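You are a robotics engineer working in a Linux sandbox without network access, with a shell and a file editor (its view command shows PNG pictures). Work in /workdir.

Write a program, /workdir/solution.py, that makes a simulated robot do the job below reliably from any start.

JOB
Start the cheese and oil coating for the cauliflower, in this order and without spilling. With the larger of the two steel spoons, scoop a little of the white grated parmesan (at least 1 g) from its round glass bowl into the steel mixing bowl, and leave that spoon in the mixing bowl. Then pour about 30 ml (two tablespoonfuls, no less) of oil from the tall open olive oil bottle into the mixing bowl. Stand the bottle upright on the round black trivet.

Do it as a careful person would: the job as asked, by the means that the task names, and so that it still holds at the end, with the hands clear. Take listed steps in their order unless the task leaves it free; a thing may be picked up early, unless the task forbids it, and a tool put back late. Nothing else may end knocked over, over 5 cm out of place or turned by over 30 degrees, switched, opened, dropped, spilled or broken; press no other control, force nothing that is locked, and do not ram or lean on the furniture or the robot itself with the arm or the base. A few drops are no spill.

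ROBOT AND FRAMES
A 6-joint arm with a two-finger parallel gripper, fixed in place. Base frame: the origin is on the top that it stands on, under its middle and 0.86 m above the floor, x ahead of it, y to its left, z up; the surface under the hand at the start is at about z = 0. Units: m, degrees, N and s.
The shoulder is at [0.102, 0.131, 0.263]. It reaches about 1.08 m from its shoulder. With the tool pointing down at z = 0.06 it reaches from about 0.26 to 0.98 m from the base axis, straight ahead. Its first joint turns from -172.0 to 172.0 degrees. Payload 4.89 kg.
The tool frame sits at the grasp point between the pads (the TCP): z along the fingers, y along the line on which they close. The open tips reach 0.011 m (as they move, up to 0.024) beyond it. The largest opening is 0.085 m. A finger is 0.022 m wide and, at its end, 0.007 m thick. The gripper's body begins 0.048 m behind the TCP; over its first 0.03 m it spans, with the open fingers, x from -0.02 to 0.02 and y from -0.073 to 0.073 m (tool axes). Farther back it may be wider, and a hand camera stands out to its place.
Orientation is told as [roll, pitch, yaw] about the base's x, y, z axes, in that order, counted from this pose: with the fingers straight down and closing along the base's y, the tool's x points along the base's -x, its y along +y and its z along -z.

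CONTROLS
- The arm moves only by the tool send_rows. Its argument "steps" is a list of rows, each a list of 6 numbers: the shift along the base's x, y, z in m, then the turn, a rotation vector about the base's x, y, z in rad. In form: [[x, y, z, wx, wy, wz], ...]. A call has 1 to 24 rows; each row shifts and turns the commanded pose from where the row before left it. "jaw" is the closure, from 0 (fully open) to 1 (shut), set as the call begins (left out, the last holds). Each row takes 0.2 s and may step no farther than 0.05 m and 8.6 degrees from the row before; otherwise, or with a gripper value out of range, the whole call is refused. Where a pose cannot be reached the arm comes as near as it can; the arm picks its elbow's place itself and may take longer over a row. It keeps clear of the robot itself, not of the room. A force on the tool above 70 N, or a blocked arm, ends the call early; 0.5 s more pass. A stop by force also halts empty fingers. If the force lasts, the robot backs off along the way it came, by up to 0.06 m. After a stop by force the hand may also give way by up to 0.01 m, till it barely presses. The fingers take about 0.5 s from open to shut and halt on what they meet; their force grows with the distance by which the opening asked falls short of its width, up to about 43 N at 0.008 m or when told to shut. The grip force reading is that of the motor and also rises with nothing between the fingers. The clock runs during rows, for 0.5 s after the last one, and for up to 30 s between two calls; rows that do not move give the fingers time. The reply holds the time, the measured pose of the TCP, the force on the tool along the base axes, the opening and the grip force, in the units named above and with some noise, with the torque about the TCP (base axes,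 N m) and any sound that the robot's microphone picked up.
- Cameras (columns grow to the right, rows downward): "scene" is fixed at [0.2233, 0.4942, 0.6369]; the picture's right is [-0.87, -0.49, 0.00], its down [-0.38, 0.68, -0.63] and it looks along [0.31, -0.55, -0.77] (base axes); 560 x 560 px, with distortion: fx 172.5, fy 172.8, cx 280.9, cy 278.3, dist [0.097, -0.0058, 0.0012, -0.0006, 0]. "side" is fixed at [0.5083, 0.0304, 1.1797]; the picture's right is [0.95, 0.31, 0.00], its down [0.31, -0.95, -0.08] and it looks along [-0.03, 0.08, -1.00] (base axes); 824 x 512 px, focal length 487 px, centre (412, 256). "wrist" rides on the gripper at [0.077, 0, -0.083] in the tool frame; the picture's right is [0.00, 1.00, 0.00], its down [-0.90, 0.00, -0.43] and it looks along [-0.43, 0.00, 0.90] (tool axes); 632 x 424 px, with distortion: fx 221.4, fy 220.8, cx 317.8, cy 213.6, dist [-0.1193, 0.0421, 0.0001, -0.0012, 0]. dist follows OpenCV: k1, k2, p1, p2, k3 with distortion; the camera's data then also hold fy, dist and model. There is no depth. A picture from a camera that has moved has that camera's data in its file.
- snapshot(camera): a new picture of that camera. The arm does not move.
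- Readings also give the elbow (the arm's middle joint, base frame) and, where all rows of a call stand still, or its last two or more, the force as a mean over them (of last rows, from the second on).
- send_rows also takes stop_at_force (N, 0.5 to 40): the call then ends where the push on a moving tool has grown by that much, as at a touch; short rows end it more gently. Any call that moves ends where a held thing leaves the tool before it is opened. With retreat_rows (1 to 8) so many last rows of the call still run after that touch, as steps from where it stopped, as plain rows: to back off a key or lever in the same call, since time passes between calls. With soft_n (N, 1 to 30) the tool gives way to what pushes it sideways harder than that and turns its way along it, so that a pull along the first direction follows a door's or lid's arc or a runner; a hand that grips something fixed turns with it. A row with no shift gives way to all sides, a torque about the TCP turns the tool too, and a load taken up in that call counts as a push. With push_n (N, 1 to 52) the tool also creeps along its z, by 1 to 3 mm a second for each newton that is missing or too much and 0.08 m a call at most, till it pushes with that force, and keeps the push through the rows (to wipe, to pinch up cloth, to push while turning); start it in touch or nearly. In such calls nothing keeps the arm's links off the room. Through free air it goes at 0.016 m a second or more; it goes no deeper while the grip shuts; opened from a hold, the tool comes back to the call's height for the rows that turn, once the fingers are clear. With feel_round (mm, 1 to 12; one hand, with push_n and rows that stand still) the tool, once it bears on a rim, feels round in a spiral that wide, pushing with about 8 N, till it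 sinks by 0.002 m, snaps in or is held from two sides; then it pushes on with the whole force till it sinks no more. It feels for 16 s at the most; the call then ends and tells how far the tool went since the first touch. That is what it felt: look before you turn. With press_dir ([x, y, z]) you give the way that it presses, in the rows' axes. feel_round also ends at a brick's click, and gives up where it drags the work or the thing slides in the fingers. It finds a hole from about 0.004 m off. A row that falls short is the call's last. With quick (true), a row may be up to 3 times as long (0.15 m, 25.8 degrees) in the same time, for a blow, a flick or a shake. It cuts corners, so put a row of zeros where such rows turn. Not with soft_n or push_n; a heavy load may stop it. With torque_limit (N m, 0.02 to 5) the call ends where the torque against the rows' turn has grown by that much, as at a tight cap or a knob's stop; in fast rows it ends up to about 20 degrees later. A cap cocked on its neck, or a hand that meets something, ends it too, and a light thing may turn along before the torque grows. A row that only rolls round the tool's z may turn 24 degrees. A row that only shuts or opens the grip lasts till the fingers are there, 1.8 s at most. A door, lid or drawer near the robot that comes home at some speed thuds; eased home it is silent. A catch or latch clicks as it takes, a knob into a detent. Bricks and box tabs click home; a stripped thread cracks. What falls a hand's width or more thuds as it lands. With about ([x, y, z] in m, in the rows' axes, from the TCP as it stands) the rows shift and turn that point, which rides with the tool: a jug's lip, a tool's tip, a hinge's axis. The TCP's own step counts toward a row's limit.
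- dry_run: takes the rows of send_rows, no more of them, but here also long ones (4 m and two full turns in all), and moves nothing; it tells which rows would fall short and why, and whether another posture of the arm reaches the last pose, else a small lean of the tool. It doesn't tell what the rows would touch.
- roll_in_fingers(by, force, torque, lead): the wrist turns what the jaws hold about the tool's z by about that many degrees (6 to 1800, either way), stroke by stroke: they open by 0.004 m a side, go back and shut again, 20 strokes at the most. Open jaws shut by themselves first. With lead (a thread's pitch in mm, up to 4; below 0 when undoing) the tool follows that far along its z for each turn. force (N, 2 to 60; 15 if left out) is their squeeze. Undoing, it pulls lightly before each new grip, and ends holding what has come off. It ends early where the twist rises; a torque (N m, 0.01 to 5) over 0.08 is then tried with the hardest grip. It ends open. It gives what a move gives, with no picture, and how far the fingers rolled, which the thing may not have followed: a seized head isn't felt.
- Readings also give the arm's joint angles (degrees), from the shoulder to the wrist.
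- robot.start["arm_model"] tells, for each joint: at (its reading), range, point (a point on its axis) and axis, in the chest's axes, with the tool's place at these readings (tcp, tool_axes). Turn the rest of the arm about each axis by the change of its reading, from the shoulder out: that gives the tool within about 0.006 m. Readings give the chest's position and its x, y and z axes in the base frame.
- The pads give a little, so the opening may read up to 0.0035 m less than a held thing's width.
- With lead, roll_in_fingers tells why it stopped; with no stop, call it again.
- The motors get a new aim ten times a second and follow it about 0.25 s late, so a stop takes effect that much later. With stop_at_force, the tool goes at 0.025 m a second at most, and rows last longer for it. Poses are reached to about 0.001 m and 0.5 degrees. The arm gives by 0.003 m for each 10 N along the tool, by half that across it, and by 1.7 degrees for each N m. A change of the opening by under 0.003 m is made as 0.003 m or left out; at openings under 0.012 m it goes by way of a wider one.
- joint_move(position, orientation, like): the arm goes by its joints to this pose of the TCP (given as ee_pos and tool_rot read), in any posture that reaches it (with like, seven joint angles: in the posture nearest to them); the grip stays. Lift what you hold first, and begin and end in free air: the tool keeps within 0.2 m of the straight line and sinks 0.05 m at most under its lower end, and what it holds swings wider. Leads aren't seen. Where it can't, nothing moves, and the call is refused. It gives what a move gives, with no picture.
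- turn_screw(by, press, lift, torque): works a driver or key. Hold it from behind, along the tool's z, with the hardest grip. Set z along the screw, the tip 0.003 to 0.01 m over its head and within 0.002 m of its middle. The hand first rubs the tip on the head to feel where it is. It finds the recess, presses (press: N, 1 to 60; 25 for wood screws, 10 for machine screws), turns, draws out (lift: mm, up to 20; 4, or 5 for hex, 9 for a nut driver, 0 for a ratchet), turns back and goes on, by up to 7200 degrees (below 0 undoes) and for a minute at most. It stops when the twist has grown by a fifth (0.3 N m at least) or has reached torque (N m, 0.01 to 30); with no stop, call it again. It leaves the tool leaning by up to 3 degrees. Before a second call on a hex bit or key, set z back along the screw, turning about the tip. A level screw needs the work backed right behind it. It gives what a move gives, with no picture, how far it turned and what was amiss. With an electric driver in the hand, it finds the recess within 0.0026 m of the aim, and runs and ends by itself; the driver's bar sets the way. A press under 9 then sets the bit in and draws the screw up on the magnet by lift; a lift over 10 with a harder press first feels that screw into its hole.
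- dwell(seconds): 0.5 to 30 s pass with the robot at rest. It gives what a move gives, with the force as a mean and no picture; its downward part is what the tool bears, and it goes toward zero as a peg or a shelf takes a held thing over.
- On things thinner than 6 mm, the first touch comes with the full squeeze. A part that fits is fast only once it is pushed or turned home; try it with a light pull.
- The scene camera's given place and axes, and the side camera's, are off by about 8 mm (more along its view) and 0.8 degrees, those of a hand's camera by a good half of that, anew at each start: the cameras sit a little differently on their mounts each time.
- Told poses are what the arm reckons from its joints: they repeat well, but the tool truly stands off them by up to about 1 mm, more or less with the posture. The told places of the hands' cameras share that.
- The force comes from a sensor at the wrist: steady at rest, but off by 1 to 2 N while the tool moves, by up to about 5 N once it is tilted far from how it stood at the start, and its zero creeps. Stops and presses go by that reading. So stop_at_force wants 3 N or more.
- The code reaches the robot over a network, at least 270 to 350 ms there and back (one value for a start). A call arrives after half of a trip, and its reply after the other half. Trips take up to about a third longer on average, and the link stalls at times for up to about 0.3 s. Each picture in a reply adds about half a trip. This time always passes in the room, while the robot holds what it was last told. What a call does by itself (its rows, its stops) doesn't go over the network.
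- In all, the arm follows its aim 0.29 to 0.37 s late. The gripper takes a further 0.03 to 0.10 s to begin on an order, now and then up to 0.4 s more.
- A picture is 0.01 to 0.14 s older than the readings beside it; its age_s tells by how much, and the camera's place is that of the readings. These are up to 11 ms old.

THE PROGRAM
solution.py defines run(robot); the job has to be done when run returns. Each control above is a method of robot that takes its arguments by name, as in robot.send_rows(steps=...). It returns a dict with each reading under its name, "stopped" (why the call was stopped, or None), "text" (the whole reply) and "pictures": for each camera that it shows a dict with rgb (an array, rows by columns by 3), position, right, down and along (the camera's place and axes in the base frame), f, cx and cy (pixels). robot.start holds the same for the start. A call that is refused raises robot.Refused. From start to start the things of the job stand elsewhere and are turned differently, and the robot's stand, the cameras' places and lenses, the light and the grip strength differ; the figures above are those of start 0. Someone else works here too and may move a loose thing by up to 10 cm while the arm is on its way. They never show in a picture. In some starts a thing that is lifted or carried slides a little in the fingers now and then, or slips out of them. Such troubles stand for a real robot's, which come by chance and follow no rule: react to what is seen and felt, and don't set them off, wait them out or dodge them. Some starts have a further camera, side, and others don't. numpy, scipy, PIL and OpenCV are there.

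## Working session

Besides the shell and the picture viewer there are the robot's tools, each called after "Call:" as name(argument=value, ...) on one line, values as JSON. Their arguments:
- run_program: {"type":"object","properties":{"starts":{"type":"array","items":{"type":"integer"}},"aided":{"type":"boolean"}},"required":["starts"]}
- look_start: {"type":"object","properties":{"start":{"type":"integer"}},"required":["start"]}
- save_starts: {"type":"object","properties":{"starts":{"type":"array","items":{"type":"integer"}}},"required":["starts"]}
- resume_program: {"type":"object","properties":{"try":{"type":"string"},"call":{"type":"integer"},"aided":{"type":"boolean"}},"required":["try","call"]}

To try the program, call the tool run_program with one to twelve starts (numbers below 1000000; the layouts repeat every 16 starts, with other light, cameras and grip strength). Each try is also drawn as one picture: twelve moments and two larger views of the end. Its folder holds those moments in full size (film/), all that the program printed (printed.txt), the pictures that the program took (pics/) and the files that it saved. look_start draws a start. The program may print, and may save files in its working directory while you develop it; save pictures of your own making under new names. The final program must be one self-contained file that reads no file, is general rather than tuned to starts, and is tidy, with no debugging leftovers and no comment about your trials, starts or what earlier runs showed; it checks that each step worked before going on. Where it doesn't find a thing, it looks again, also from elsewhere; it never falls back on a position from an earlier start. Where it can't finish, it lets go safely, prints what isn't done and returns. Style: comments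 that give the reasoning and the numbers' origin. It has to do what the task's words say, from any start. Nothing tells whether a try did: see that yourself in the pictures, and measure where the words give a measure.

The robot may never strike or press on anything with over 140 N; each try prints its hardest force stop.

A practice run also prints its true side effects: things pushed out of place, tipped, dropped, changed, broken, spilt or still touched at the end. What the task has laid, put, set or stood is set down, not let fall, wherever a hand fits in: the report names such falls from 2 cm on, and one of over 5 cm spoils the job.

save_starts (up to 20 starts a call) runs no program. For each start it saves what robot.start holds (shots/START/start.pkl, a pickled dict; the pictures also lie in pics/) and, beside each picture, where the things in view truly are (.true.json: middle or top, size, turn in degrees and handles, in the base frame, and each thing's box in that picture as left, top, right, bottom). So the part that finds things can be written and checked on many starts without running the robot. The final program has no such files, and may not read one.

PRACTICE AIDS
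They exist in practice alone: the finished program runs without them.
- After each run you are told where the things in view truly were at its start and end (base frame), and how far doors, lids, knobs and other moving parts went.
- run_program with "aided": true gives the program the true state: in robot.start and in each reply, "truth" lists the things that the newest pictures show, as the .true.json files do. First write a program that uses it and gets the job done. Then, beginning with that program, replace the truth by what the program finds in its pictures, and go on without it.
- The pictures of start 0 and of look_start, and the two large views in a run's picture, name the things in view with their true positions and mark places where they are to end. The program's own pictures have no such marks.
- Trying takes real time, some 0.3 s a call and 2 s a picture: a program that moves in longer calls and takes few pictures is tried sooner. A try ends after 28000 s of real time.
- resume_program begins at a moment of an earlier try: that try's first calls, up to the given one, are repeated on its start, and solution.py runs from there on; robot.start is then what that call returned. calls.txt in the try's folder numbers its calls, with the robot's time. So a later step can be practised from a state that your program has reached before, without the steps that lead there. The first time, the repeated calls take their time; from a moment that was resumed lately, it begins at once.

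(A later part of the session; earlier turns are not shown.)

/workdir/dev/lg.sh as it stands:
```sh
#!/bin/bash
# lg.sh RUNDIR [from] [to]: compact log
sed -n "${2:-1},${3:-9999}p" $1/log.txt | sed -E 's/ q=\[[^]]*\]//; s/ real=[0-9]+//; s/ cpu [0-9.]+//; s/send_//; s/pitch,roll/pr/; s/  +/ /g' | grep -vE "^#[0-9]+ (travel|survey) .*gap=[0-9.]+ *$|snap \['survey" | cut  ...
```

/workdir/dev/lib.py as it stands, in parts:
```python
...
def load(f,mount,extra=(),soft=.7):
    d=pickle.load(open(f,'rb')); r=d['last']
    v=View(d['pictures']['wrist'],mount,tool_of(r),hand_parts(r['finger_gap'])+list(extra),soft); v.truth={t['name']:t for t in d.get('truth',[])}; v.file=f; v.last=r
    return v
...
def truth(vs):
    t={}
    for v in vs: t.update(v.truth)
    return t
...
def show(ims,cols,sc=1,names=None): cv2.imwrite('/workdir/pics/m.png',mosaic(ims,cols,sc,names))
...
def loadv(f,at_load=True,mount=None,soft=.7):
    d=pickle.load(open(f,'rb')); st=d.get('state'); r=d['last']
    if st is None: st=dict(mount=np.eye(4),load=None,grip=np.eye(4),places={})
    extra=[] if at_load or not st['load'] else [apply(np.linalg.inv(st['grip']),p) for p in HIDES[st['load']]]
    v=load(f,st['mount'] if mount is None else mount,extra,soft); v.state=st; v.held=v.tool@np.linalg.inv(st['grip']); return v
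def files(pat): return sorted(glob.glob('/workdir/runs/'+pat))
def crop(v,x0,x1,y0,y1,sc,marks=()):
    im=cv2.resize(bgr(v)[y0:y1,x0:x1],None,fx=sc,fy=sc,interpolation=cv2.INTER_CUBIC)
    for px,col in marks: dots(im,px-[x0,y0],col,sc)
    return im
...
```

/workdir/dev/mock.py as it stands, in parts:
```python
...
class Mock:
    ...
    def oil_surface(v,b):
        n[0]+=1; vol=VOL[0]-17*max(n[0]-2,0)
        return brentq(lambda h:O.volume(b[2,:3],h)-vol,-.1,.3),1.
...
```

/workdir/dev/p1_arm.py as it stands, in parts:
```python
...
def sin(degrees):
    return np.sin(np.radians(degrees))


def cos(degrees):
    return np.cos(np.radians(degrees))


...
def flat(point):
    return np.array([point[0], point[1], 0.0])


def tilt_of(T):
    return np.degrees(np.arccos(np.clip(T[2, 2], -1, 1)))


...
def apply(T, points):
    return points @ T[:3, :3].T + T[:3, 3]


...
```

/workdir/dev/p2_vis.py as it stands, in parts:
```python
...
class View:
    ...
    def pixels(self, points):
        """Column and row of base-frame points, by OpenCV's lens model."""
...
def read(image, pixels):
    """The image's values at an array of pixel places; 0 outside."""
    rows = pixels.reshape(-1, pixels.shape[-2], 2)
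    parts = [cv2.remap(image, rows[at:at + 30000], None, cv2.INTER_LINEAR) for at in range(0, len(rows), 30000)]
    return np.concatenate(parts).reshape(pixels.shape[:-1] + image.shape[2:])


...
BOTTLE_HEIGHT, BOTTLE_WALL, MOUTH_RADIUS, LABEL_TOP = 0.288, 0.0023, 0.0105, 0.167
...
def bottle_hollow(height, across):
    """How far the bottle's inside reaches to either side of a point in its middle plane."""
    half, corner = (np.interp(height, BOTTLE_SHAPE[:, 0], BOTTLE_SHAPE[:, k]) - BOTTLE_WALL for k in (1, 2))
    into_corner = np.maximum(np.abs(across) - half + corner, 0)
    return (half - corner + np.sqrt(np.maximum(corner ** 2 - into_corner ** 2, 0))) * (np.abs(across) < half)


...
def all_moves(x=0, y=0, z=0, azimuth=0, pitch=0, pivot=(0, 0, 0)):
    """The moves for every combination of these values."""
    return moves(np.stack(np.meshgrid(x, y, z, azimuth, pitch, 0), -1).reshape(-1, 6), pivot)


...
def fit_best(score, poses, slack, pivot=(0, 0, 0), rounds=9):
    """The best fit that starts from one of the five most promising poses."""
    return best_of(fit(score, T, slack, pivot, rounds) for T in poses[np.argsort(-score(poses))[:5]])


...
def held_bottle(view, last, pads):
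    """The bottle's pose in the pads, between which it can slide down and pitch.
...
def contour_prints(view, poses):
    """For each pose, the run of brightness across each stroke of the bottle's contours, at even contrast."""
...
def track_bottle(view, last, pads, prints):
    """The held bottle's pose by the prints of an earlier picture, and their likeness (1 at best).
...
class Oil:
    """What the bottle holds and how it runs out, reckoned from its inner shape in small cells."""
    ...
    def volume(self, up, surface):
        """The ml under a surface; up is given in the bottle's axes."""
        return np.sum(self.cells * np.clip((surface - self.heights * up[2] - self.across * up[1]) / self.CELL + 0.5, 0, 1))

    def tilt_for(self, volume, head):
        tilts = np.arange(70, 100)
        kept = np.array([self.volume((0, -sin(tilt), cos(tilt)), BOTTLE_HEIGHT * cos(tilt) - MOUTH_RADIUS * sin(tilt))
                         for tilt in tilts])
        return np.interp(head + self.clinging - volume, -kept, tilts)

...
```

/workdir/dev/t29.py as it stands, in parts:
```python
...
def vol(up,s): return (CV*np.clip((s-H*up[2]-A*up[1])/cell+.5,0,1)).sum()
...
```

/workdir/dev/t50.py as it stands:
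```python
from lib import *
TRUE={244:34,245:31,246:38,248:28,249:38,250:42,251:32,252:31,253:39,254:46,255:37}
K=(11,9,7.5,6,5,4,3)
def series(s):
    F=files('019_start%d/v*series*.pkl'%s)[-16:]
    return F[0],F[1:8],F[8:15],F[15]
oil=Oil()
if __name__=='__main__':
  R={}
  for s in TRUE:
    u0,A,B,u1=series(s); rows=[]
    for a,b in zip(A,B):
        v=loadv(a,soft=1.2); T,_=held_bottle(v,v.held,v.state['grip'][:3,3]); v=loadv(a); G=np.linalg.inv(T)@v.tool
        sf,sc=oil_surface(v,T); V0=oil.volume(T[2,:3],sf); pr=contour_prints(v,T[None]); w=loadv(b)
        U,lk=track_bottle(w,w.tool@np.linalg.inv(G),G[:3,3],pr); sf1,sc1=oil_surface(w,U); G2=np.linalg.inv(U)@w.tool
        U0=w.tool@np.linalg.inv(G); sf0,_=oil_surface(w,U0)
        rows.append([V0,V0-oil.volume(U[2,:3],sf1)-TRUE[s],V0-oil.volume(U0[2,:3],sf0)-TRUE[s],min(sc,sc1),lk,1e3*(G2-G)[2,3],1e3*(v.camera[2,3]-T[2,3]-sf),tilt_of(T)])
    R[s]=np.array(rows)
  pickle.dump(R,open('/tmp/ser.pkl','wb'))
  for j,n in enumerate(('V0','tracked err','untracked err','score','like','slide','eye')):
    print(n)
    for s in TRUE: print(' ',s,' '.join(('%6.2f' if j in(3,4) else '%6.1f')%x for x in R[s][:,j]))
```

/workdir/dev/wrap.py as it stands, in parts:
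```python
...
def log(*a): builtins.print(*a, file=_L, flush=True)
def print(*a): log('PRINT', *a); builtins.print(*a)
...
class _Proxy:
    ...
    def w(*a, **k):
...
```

View /workdir/pics/m.png

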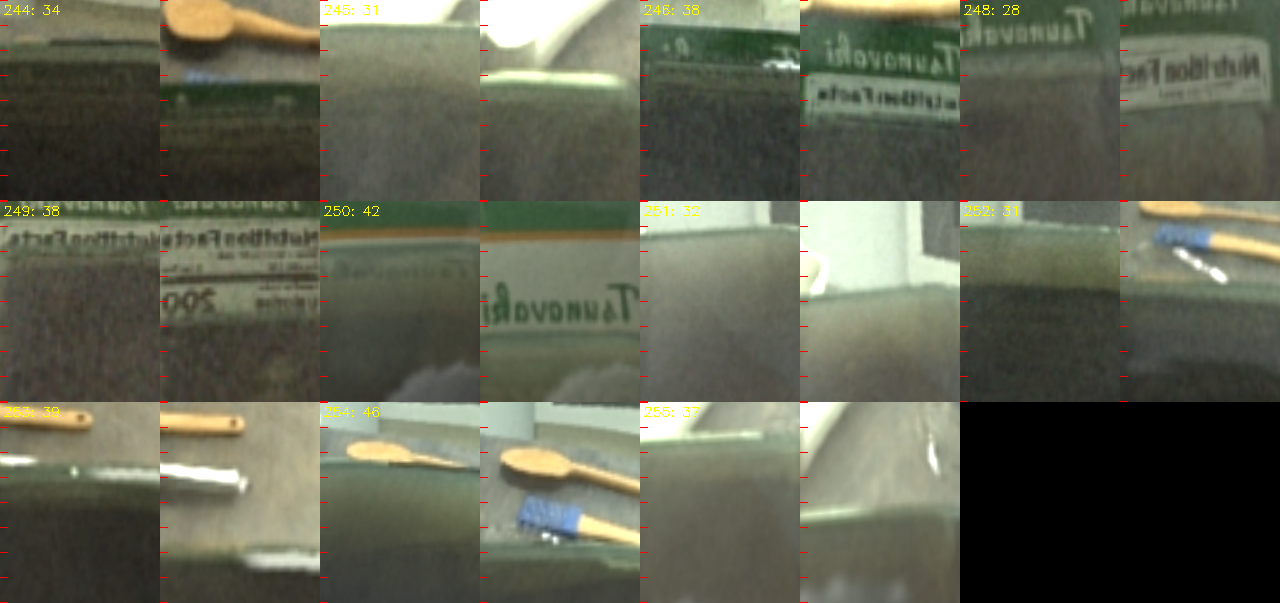

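```bash
cd /workdir/dev
cat > t52.py <<'E'
from t50 import *
import re
R=pickle.load(open('/tmp/ser.pkl','rb'))
ALL=dict(TRUE); ALL.update({220:31,221:36,222:18,223:31,224:35,241:31,242:33,243:27,225:71})
tl=np.arange(70,100,.25); kept=np.array([oil.volume((0,-sin(t),cos(t)),BOTTLE_HEIGHT*cos(t)-MOUTH_RADIUS*sin(t)) for t in tl])
data=[]
for s in ALL:
    d=glob.glob('/workdir/runs/01[789]_start%d'%s)[0]; o=Oil(); P=[]; vol=[];last=None
    for l in open(d+'/log.txt'):
        m=re.search(r'VOLUME ([\d.]+) tilt ([\d.]+)',l)
        if m:
            vol.append((float(m[1]),float(m[2])))
        m=re.match(r'#\d+ pour_portions send_(\d+)',l)
        if m: last=(int(m[1]),vol[-1][0] if vol else 0)
        m=re.search(r'PORTION measured ([-\d.]+) expected ([\d.]+) poured [-\d.]+ clinging ([-\d.]+)',l)
        if m: P.append((o.tilt_for(last[1],75),last[0]-10)); o.clinging=float(m[3])
    V0=np.median(R[s][:3,0]) if s in R else [v for v,t in vol if t<75][-1]
    data.append((s,V0,P,ALL[s]))
def pred(x,V0,P):
    V=V0
    for t,n in P:
        k=np.interp(t,tl,kept)+x[1]+x[4]*(V0-400)/100; T=.2*n+x[2]
        for _ in range(40): V-=T/40*x[0]*10*(max(V-k,0)/75)**x[3]
    return .84*(V0-V)
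for free in ([0,1,2],[0,1,2,3,4]):
    x0=np.array([1.,45,.5,2,0])
    def full(y): x=x0.copy(); x[free]=y; return x
    r=least_squares(lambda y:[pred(full(y),V,P)-t for _,V,P,t in data],x0[free],loss='soft_l1',f_scale=3); print(full(r.x),np.round(r.fun),np.std(r.fun))
for s,V,P,t in data: print(s,round(V),[(round(V-np.interp(a,tl,kept)),n) for a,n in P],t)
E
python3 t52.py
```

```text
[    0.     -9928.3625     1.4621     2.         0.    ] [-2. -2. -6. 11.  4.  4.  3. -5. -1.  3. -2. -4. -5.  0. -3. -6. -5. -1. -1.  8.] 4.472192464364918
[ 0.8041 92.7447  1.1011  0.0971 26.1731] [-1. -2. -4.  7.  4.  5.  3. -7. -1.  5.  0. -4. -5. -1. -2. -6. -6.  0. -1.  4.] 4.063336655549301
244 420 [(135, 10), (154, 6)] 34
245 421 [(131, 10), (149, 3)] 31
246 382 [(134, 10), (153, 6)] 38
248 358 [(101, 10), (120, 5), (141, 0)] 28
249 349 [(119, 10), (138, 7), (160, 1)] 38
250 424 [(134, 10), (156, 10), (178, 2)] 42
251 421 [(140, 10), (158, 1), (194, 0)] 32
252 450 [(128, 10), (145, 0)] 31
253 356 [(123, 10), (141, 3), (166, 1)] 39
254 409 [(144, 10), (165, 10), (192, 4)] 46
255 357 [(124, 10), (144, 9)] 37
220 377 [(131, 10), (149, 1)] 31
221 448 [(136, 10), (155, 5)] 36
222 423 [(118, 10)] 18
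223 416 [(143, 10), (161, 2)] 31
224 461 [(140, 10), (159, 3)] 35
241 367 [(118, 10), (136, 0)] 31
242 351 [(122, 10), (142, 6)] 33
243 358 [(119, 10), (137, 0)] 27
225 485 [(139, 10), (162, 10), (183, 10), (201, 7), (224, 1)] 71
```

```bash
cd /workdir/dev; cat > t53.py <<'E'
from t50 import *
ims=[];N=[]
for s in (253,255,249,252):
    u0,A,B,u1=series(s)
    for f in (A[0],A[2],B[0],B[2]):
        v=loadv(f); T=v.held; sf,sc=oil_surface(v,T); up=T[2,:3]
        hs=np.arange(.171,.2,.004); ac=(sf-up[2]*hs)/up[1]; near=-bottle_hollow(hs,ac)
        P=np.stack([near,ac-near*up[0]/up[1],hs],-1)
        im=crop(v,130,510,20,340,.92,[(v.pixels(apply(T,P)[None]),(0,0,255))]); ims.append(np.clip(im*1.3,0,255).astype(np.uint8)); N.append('%d %.0f V%.0f %.2f'%(s,tilt_of(T),oil.volume(up,sf),sc))
show(ims,4,1,N)
E
python3 t53.py
```

```text
(no output)
```

View /workdir/pics/m.png

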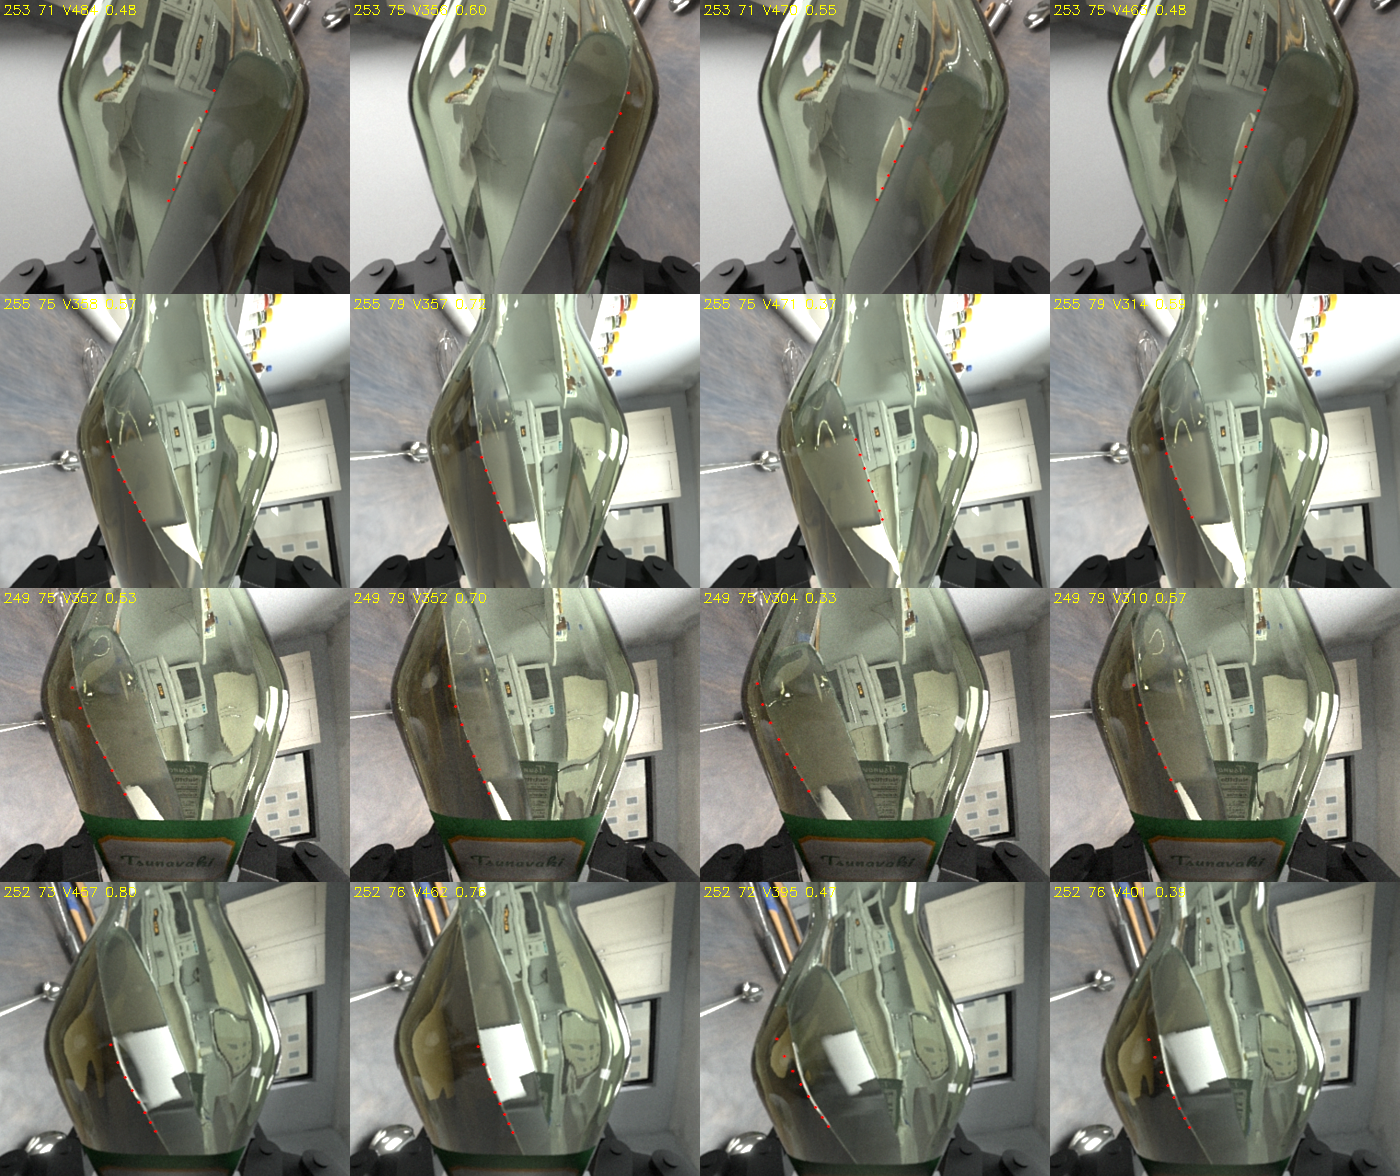

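```bash
cd /workdir/dev; cat > t54.py <<'E'
from t50 import *
from scipy.ndimage import maximum_filter1d
C='/tmp/flat.pkl'
if not os.path.exists(C):
  D=[]
  for s in TRUE:
    u0,A,B,u1=series(s)
    g=[f for f in files('019_start%d/v*check_bottle-gauge*'%s) if f<A[0]][-1]
    v=loadv(g,soft=1.2); T,_=held_bottle(v,v.held,v.state['grip'][:3,3]); D.append((s,'74',g,T))
    v=loadv(A[1],soft=1.2); T,_=held_bottle(v,v.held,v.state['grip'][:3,3]); G=np.linalg.inv(T)@v.tool
    for k,(a,b) in enumerate(zip(A[:3],B[:3])):
        v=loadv(a); T=v.tool@np.linalg.inv(G); pr=contour_prints(v,T[None]); w=loadv(b)
        U,lk=track_bottle(w,w.tool@np.linalg.inv(G),G[:3,3],pr); D+=[(s,'A%d'%k,a,T),(s,'B%d'%k,b,U)]
  pickle.dump(D,open(C,'wb'))
D=pickle.load(open(C,'rb'))
def surf2(view,bottle,wf=.6):
    up, heights = bottle[2, :3], np.arange(LABEL_TOP + 0.004, 0.2, 0.001)
    surfaces = heights.mean() * up[2] + np.arange(-0.024, 0.012, 0.00002)
    def line(side,heights,width):
        across = (surfaces[:, None] - up[2] * heights) / up[1]
        deep = side*bottle_hollow(heights, across)
        wall = np.stack(np.broadcast_arrays(deep, across - deep * up[0] / up[1], heights), -1)
        rise = gaussian_filter1d(read(view.grey, view.pixels(apply(bottle, wall))), width, axis=0, order=1)
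        return np.tanh(5*width * rise) * (np.abs(deep) > 0.015)
    near=line(-1,heights,12).mean(1); far=maximum_filter1d(np.abs(line(1,heights-.01,25)).mean(1),101)
    i=np.argmax(near+wf*far); i=max(i-50,0)+np.argmax(near[max(i-50,0):i+50]); t=near+wf*far; o=np.abs(np.arange(len(t))-i)>125
    return surfaces[i],near[i],far[i],t[i]-t[o].max()
if __name__=='__main__':
  for s in TRUE:
    out=[];V={}
    for _,n,f,T in [d for d in D if d[0]==s]:
        sf,a,b,m=surf2(loadv(f),T); V[n]=oil.volume(T[2,:3],sf); out.append('%3.0f %2.0f/%2.0f/%2.0f'%(V[n],100*a,100*b,100*m))
    e=[.84*(V['A%d'%k]-V['B%d'%k])-TRUE[s] for k in range(3)]
    print(s,' | '.join(out),np.round(e),'%.1f'%np.mean(e))
E
python3 t54.py
```

```text
244 421 87/44/74 | 424 85/30/61 | 382 54/27/28 | 422 82/51/70 | 381 67/32/44 | 424 82/48/66 | 384 78/50/69 [ 1.  1. -0.] 0.5
245 424 75/49/38 | 420 68/45/32 | 383 44/34/14 | 421 75/44/38 | 384 57/43/24 | 423 75/46/43 | 386 65/45/37 [ 1.  0. -0.] 0.2
246 382 85/61/75 | 383 85/64/75 | 339 65/58/54 | 379 85/67/75 | 335 72/59/58 | 382 78/78/78 | 340 82/70/78 [-1. -1. -3.] -1.6
248 348 58/ 9/22 | 351 76/ 8/38 | 311 61/ 8/23 | 355 81/ 9/42 | 312 70/ 9/33 | 357 92/ 6/36 | 323 81/ 8/32 [6. 8. 0.] 4.7
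249 350 54/25/19 | 352 55/29/17 | 510 30/40/ 3 | 353 66/41/37 | 311 55/26/17 | 351 69/51/45 | 314 62/45/31 [-171.   -3.   -6.] -59.9
250 424 79/48/59 | 422 82/45/62 | 375 51/39/31 | 424 79/49/61 | 370 70/36/42 | 423 75/51/48 | 374 71/30/31 [-2.  3. -1.] 0.1
251 422 77/55/23 | 422 75/60/28 | 383 72/56/31 | 420 74/52/24 | 382 78/57/49 | 420 69/45/23 | 384 81/42/35 [ 1. -0. -2.] -0.4
252 458 76/60/72 | 447 73/38/50 | 404 54/ 8/20 | 448 72/56/62 | 410 53/25/26 | 454 69/58/60 | 408 52/31/27 [5. 1. 7.] 4.7
253 355 41/26/ 4 | 352 37/26/ 2 | 473 48/ 5/20 | 353 51/28/21 | 469 51/ 5/15 | 356 59/31/33 | 318 36/27/ 3 [-141. -137.   -6.] -94.5
254 410 63/53/38 | 411 71/54/44 | 358 65/29/26 | 409 75/50/66 | 361 65/54/41 | 410 81/52/61 | 385 87/53/46 [ -2.  -5. -24.] -10.5
255 358 48/43/13 | 356 51/41/14 | 313 37/27/ 3 | 357 60/52/25 | 306 46/31/ 1 | 355 67/51/34 | 311 60/44/13 [-1.  5. -0.] 1.4
```

```bash
cd /workdir/dev; cat > t55.py <<'E'
from t54 import *
for s in (254,252,248):
  ref=None
  for _,n,f,T in [d for d in D if d[0]==s][1:]:
    v=loadv(f); G=np.linalg.inv(T)@v.tool
    if ref is None: ref=G
    d=ref@np.linalg.inv(G); print(s,n,np.round(1e3*(G-ref)[:3,3],1),np.round(Rotation.from_matrix(d[:3,:3]).as_euler('ZYX',degrees=True),1),v.truth['olive oil bottle']['yaw'],end=' | ')
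  print()
E
python3 t55.py; ./lg.sh ../runs/019_start247 | grep -E "choose|grip|take_b|fit_b" | head -12
```

```text
254 A0 [0. 0. 0.] [-0.  0. -0.] 146.0 | 254 B0 [-1.9 -0.  -0.7] [-0.8  0.2 -0. ] 148.0 | 254 A1 [-0. -0.  0.] [ 0.  0. -0.] 146.0 | 254 B1 [-2.4 -0.   0.2] [-0.2 -0.8 -0. ] 148.0 | 254 A2 [-0. -0.  0.] [ 0.  0. -0.] 146.0 | 254 B2 [-2.1  0.1  6. ] [ 1.3 -1.7 -0. ] 148.0 | 
252 A0 [0. 0. 0.] [-0.  0. -0.] -70.0 | 252 B0 [0.8 0.  5.3] [-0.2  1.1 -0. ] -70.0 | 252 A1 [0. 0. 0.] [0. 0. 0.] -69.0 | 252 B1 [-1.1  0.1  5. ] [ 2.7 -0.6  0. ] -69.0 | 252 A2 [ 0.  0. -0.] [0. 0. 0.] -68.0 | 252 B2 [-0.3 -0.   5.3] [-0.8 -0.5 -0. ] -68.0 | 
248 A0 [0. 0. 0.] [-0.  0.  0.] -56.0 | 248 B0 [-0.5  0.   0.2] [ 0.3 -0.5 -0. ] -57.0 | 248 A1 [0. 0. 0.] [-0.  0. -0.] -52.0 | 248 B1 [-0.2 -0.  -0.3] [-1.1 -0.6 -0. ] -53.0 | 248 A2 [ 0.  0. -0.] [-0.  0. -0.] -49.0 | 248 B2 [ 0.2 -0.   0. ] [ 1.1  0.5 -0. ] -49.0 | 
#22 grip 2 t=37.4 p=[0.1709, -0.4702, 0.4302] F=[-0.06, 0.04, -0.11] gap=0.0852 
 choose (270, 14, 0, 10) room 0.040
#41 snap ['take_bottle', 'add_oil']
 fit_bottle 0.58 [ 0.788 -0.723 0. ] err=[-2 0 0] yaw 20/108.0 pr 0,0/0
#44 snap ['take_bottle', 'add_oil']
 fit_bottle 0.45 [ 0.787 -0.722 0. ] err=[-3 1 0] yaw 18/108.0 pr 0,0/0
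#45 take_bottle 10 t=66.8 p=[0.7861, -0.7214, 0.12] F=[0.5, 2.2, 0.9] gap=0.0852 
#46 grip 2 t=68.4 p=[0.7866, -0.7208, 0.1202] F=[0.79, 2.63, 2.42] gap=0.0675 
#48 grip 2 t=71.8 p=[0.7868, -0.7212, 0.1195] F=[0.62, 1.87, 1.32] gap=0.0852 
 choose (270, 14, 0, 10) room 0.040
#65 snap ['take_bottle', 'add_oil']
 fit_bottle 0.56 [ 0.787 -0.724 0. ] err=[-3 0 0] yaw 18/107.0 pr 0,0/0
```

```bash
cd /workdir/dev; cat > t56.py <<'E'
from t50 import *
def tg(v):
    c=np.array(v.truth['olive oil bottle']['centre']); return 1e3*apply(np.linalg.inv(v.tool),c)
for s in TRUE:
    u0,A,B,u1=series(s); a=np.mean([tg(loadv(f)) for f in A],0); b=np.mean([tg(loadv(f)) for f in B],0)
    print(s,'tilted',np.round(b-a,1),'upright',np.round(tg(loadv(u1))-tg(loadv(u0)),1))
E
python3 t56.py
```

```text
244 tilted [ 0.1 -0.1  0.2] upright [-4.1 -0.8  1.1]
245 tilted [-0.1 -0.  -0. ] upright [-4.  -0.1  0.7]
246 tilted [-0.3 -0.1 -0.1] upright [-5.9  0.  -0.1]
248 tilted [-0.2 -0.2  0.2] upright [-5.3 -1.   1.7]
249 tilted [-0.2 -0.2 -0.1] upright [-0. -0.  1.]
250 tilted [-0.2 -0.1  0.4] upright [0.1 0.6 1. ]
251 tilted [-0.1 -0.  -0.3] upright [ 0.1 -0.1 -0.8]
252 tilted [-5.2  0.1  0.8] upright [-18.7   0.1   3.6]
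253 tilted [-0.1 -0.1 -0. ] upright [-0.3 -1.  -0.2]
254 tilted [ 0.7 -0.3  2.1] upright [ 0.5 -0.7  1.9]
255 tilted [-0.1  0.1 -0.3] upright [-5.1 -0.5  0.9]
```

```bash
cd /workdir/dev; cat > t57.py <<'E'
from t54 import *
def track2(view, last, pads, prints):
    def score(poses):
        return (contour_prints(view, poses) * prints).sum((1, 2)) / (prints ** 2).sum()
    shifts = all_moves(x=np.arange(-.003,.0031,.001), z=np.arange(-0.03, 0.0041, 0.001), pitch=(-3,-1.5, 0, 1.5,3), pivot=pads)
    return fit_best(score, last @ shifts, [0.0005, 0, 0.0005, 0.5, 0.7, 0], pads)
for s in TRUE:
    d={n:(f,T) for _,n,f,T in D if _==s}; out=[]; e=[]
    for k in range(3):
        a,T=d['A%d'%k]; b,U0=d['B%d'%k]; v=loadv(a); w=loadv(b); G=np.linalg.inv(T)@v.tool; pr=contour_prints(v,T[None]); t=time.time()
        U,lk=track2(w,w.tool@np.linalg.inv(G),G[:3,3],pr); t=time.time()-t; G2=np.linalg.inv(U)@w.tool
        l0=(contour_prints(w,U0[None])*pr).sum()/(pr**2).sum()
        e.append(.84*(oil.volume(T[2,:3],surf2(v,T)[0])-oil.volume(U[2,:3],surf2(w,U)[0]))-TRUE[s]); out.append('%s %.2f/%.2f'%(np.round(1e3*(G2-G)[[0,2],3],1),lk,l0))
    print(s,' '.join(out),np.round(e),'%.1f'%t)
E
python3 t57.py
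```

```text
244 [-0.1 -0.3] 0.98/0.98 [-0.5 -0. ] 0.98/0.98 [-0.3 -0.3] 0.97/0.97 [ 1.  0. -1.] 1.0
245 [0.3 0.3] 0.96/0.94 [-0.1  0.1] 0.98/0.97 [0.3 0.1] 0.97/0.97 [ 0.  0. -0.] 1.0
246 [0.1 0.3] 0.98/0.98 [ 0.2 -0.3] 0.99/0.99 [ 0.3 -0.1] 0.98/0.98 [-1. -1. -3.] 0.9
248 [-0.5  0.2] 0.98/0.98 [-0.2 -0.4] 0.95/0.95 [0.2 0.1] 0.97/0.96 [ 6.  8. -0.] 0.8
249 [0.2 0. ] 0.99/0.99 [-0.   0.3] 1.00/0.99 [ 0.2 -0.1] 0.99/0.98 [-171.   -3.   -7.] 0.8
250 [-0.2 -0.2] 1.00/1.00 [0.5 0.2] 0.93/0.92 [-0.1  0.1] 1.00/1.00 [-2.  2. -1.] 0.8
251 [ 0.1 -0.5] 0.98/0.98 [ 0.1 -0.3] 0.98/0.98 [0.  0.2] 0.93/0.91 [ 1.  0. -1.] 0.8
252 [0.9 5.3] 0.69/0.69 [-1.  5.] 0.59/0.59 [-1.   5.4] 0.55/0.55 [5. 1. 6.] 0.8
253 [-0.8 -0. ] 0.96/0.96 [-0.1  0.2] 0.96/0.96 [-0.1  0. ] 0.97/0.97 [-141. -137.   -7.] 0.8
254 [-3.4 -0.5] 0.85/0.80 [-2.5  0.1] 0.87/0.86 [-3.4 -0. ] 0.89/0.62 [-1. -5. -7.] 0.8
255 [0.2 0.1] 0.98/0.97 [0.7 0.2] 0.93/0.90 [0.4 0. ] 0.99/0.99 [-1.  5. -0.] 0.8
```

```bash
cd /workdir/dev; cat mock.py; cat mocks.sh; grep -E "choose \(" /tmp/mock_0.txt | grep -v float | head -40 | sed -E 's/ +/ /g' | paste - - - -; for r in ../runs/01[5-9]_*; do a=$(grep -E "choose \([0-9]+, -?[1-9]" $r/log.txt | tail -1); [ -n "$a" ] && echo $r $a $(grep -E "grip send_2.*gap=0.06" $r/log.txt | sed -E 's/.*gap=//' | head -2); done
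```

```text
"""kinematic mock: tests planning only"""
from lib import *
import traceback
exec(open('/workdir/dev/p3_job.py').read())
LAY=pickle.load(open('/workdir/dev/layouts.pkl','rb'))
PIC=pickle.load(open(sorted(glob.glob(DIRS[0]+'/v*survey.pkl'))[0],'rb'))['pictures']['wrist']
NAMES={'mixing bowl':'small mixing bowl','parmesan':'parmesan bowl','trivet':'trivet','bottle':'olive oil bottle','spoon':'spoon','cauliflower':'cauliflower'}
class Mock:
    class Refused(Exception): pass
    def __init__(s):
        s.T=pose([.5128,-.004,.3993],TOOL_AT_ZERO); s.post=USUAL; s.gap=.085; s.t=0; s.n=0; s.minroom=(9,''); s.start=s.rep(); s.start['pictures']=s.snapshot()['pictures']
    def rep(s):
        q=joints_for(s.T,s.post)
        if q is None: print('   NOIK at end',s.T[:3,3]); q=s.q
        s.q=q
        return dict(ee_pos=s.T[:3,3].tolist(),tool_rot=Rotation.from_matrix(s.T[:3,:3]@TOOL_AT_ZERO.T).as_euler('xyz',degrees=True).tolist(),finger_gap=s.gap,stopped=None,time=s.t,**{'joint angles':np.insert(q,2,0),'mean force':[0,0,0]})
    def send_rows(s,steps,jaw=None,**k):
        assert 1<=len(steps)<=24,len(steps)
        if jaw is not None: s.gap=(1-jaw)*.085 if jaw<1 else (.008 if s.post==USUAL else .061)
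        for r in steps:
            r=np.array(r); assert np.linalg.norm(r[:3])<=.05 and np.degrees(np.linalg.norm(r[3:]))<=8.6,r
            s.T=pose(s.T[:3,3]+r[:3],Rotation.from_rotvec(r[3:]).as_matrix()@s.T[:3,:3])
            if joints_for(s.T,s.post) is None: print('   noik',s.T[:3,3])
        s.t+=.2*len(steps)+.9; s.n+=1
        return dict(s.rep(),stopped='touch' if k.get('stop_at_force')==5 else None)
    def dry_run(s,steps):
        assert 1<=len(steps)<=24
        a=np.array(steps); assert np.linalg.norm(a[:,:3],axis=1).sum()<4 and np.linalg.norm(a[:,3:],axis=1).sum()<4*np.pi
        s.t+=.35; return {}
    def dwell(s,seconds): s.t+=seconds+.8; return s.rep()
    def joint_move(s,position,orientation,like):
        s.T=pose(position,Rotation.from_euler('xyz',orientation,degrees=True).as_matrix()@TOOL_AT_ZERO); s.post=USUAL if like[5]>0 else FLIPPED; s.t+=5; return s.rep()
    def snapshot(s,camera=None):
        R=s.T[:3,:3]; p=dict(PIC); a=CAMERA_LEAN; s.t+=.6
        p.update(position=apply(s.T,CAMERA),right=R@Y,down=R@[-cos(a),0,-sin(a)],along=R@[-sin(a),0,cos(a)])
        return {'pictures':{'wrist':p}}
def setup(L,rng=None):
    global calibrate,find_cauliflower,lying_spoons,fit_spoon,fit_bottle,find_bottle,held_bottle,track_bottle,oil_surface,heap_on,TR,LEVEL,held_spoon,spoon_in_space,leaning_spoon,fit_rim
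    TR={n:standing(L[m]['centre'],L[m].get('yaw',0)) for n,m in NAMES.items()}
    if rng is not None:
        for _ in range(100):
            n=rng.choice(list(NAMES)[:5]); P=shifted(TR[n],rng.uniform(.04,.1)*heading(rng.uniform(0,360)))
            if all(np.linalg.norm(P[:3,3]-TR[o][:3,3])>SIZES[n][0]+SIZES[o][0]+.01 for o in TR if o!=n) and np.linalg.norm(P[:3,3])>.24+SIZES[n][0]: TR[n]=P; print('  moved',n,P[:2,3]); break
    calibrate=lambda v,m:500
    for n in FINDERS: FINDERS[n]=((lambda n:lambda v,c,h:(TR[n],1.))(n),FINDERS[n][1])
    find_bottle=FINDERS['bottle'][0]
    find_cauliflower=lambda v,c,h:(TR['cauliflower'],1); lying_spoons=lambda v,c,h:[(TR['spoon'],1)]
    fit_spoon=fit_bottle=lambda v,s,*a,**k:(s,1.); held_bottle=lambda v,l,p:(l,1.); track_bottle=lambda v,l,p,r:(l,1.); heap_on=lambda v,s:.02 if tilt_of(s)<30 else 0; held_spoon=lambda v,t,l,p:(l,1.); spoon_in_space=lambda v,g,f:(g,1.); fit_rim=lambda v,n,c,**k:(standing(c),1.); leaning_spoon=lambda v,n,c:(W.places.get('spoon',TR['spoon']),float('spoon' in W.places))
    from scipy.optimize import brentq
    O=Oil(); VOL=[float(np.random.default_rng(0).uniform(380,510))]; n=[0]
    def oil_surface(v,b):
        n[0]+=1; vol=VOL[0]-17*max(n[0]-2,0)
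        return brentq(lambda h:O.volume(b[2,:3],h)-vol,-.1,.3),1.
_choose,_travel,_vant=Worker.choose,Worker.travel,Worker.look_at
OUT=[]
def choose(s,options,path_of,cost=lambda o:0,**r):
    try: o=_choose(s,options,path_of,cost,**r)
    except NoRoom:
        G=sorted(((s.room(path_of(o),**r),o) for o in options),key=lambda x:-x[0])[:3]
        for g,o in G:
            path=path_of(o)
            if g==-1: _print('     unreachable'); break
            B=np.vstack([np.vstack([links(joints_for(T,s.arm.posture))[1],carried(T,hand_balls(s.arm.gap))]+([carried(T@inverse(s.grip),WRAPS[s.load])] if s.load else [])) for T in path]); n=len(B)//len(path)
            P=s.posts(r.get('without',())); C=[(min(clearance(b[None],[p],-9) for b in B),p) for p in P]; c,p=min(C,key=lambda x:x[0]); i=np.argmin([clearance(b[None],[p],-9) for b in B])
            _print('     best',np.round(o,2),'%.3f'%g,'post',np.round(p,2),'%.3f'%c,'step %d ball %d'%(i//n,i%n),'fence %.3f'%np.min(s.fence-B[:,:3]@FENCE_SIDES.T-B[:,3:]),'floor %.3f'%np.min(B[:,2]-B[:,3]))
        raise
    OUT.append('%s%s:%d'%(sys._getframe(2).f_code.co_name[:5],(np.round(o).astype(int) if np.size(o)<2 else ','.join('%.2g'%x if abs(x)<1 else '%d'%x for x in o)),1000*s.room(path_of(o),**r))); return o
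def travel(s,g):
    global W
    W=s; p=s.route(g); gap=s.room(p) if p else -9
    if gap<.02: OUT.append('T(%s)%d'%(sys._getframe(1).f_code.co_name[:7],1000*gap))
    _travel(s,g)
def vant(s,c,r,att,near,*a,**k):
    v=_vant(s,c,r,att,near,*a,**k); OUT.append('v%d/%d'%tuple(np.array(apart(s.arm.aim,near))*[100,1])); return v
Worker.choose,Worker.travel,Worker.look_at=choose,travel,vant
_print=print
if __name__=='__main__':
    seed=(int(sys.argv[1]) or None) if len(sys.argv)>1 else None
    rng=None if seed is None else np.random.default_rng(seed)
    for k,L in enumerate(LAY):
        if len(sys.argv)>2 and k%2!=int(sys.argv[2]): continue
        setup(L,rng)
        if len(sys.argv)>3 and str(100+k) not in sys.argv[3]: continue
        m=Mock(); OUT.clear(); t0=time.time()
        def print(*a):
            if 'ml of oil' not in str(a[0]): _print(*a)
        try: run(m)
        except Exception: traceback.print_exc(); break
        _print(100+k,'t=%d n=%d cpu=%d'%(m.t,m.n,time.time()-t0),' '.join(o for i,o in enumerate(OUT) if o[0]!='v' and o not in OUT[:i] and (o[0]=='T' or int(o.split(':')[1])<25 or '0.04' in o)),flush=True)
export OMP_NUM_THREADS=1
for s in "$@"; do (timeout 250 python3 mock.py $s 0 > /tmp/m0.txt 2>&1 & timeout 250 python3 mock.py $s 1 > /tmp/m1.txt 2>&1; wait); cat /tmp/m0.txt /tmp/m1.txt > /tmp/mock_$s.txt; done
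../runs/015_start211 choose (0, -7, 0, 10) room 0.035 0.0623
../runs/019_start247 choose (270, 14, 0, 10) room 0.040 0.0675 0.0672
../runs/019_start251 choose (270, -7, 0, 10) room 0.040 0.0644
../runs/019_start254 choose (180, 7, 0, 10) room 0.040 0.0648grep: ../runs/016_start0/log.txt: No such file or directory
```

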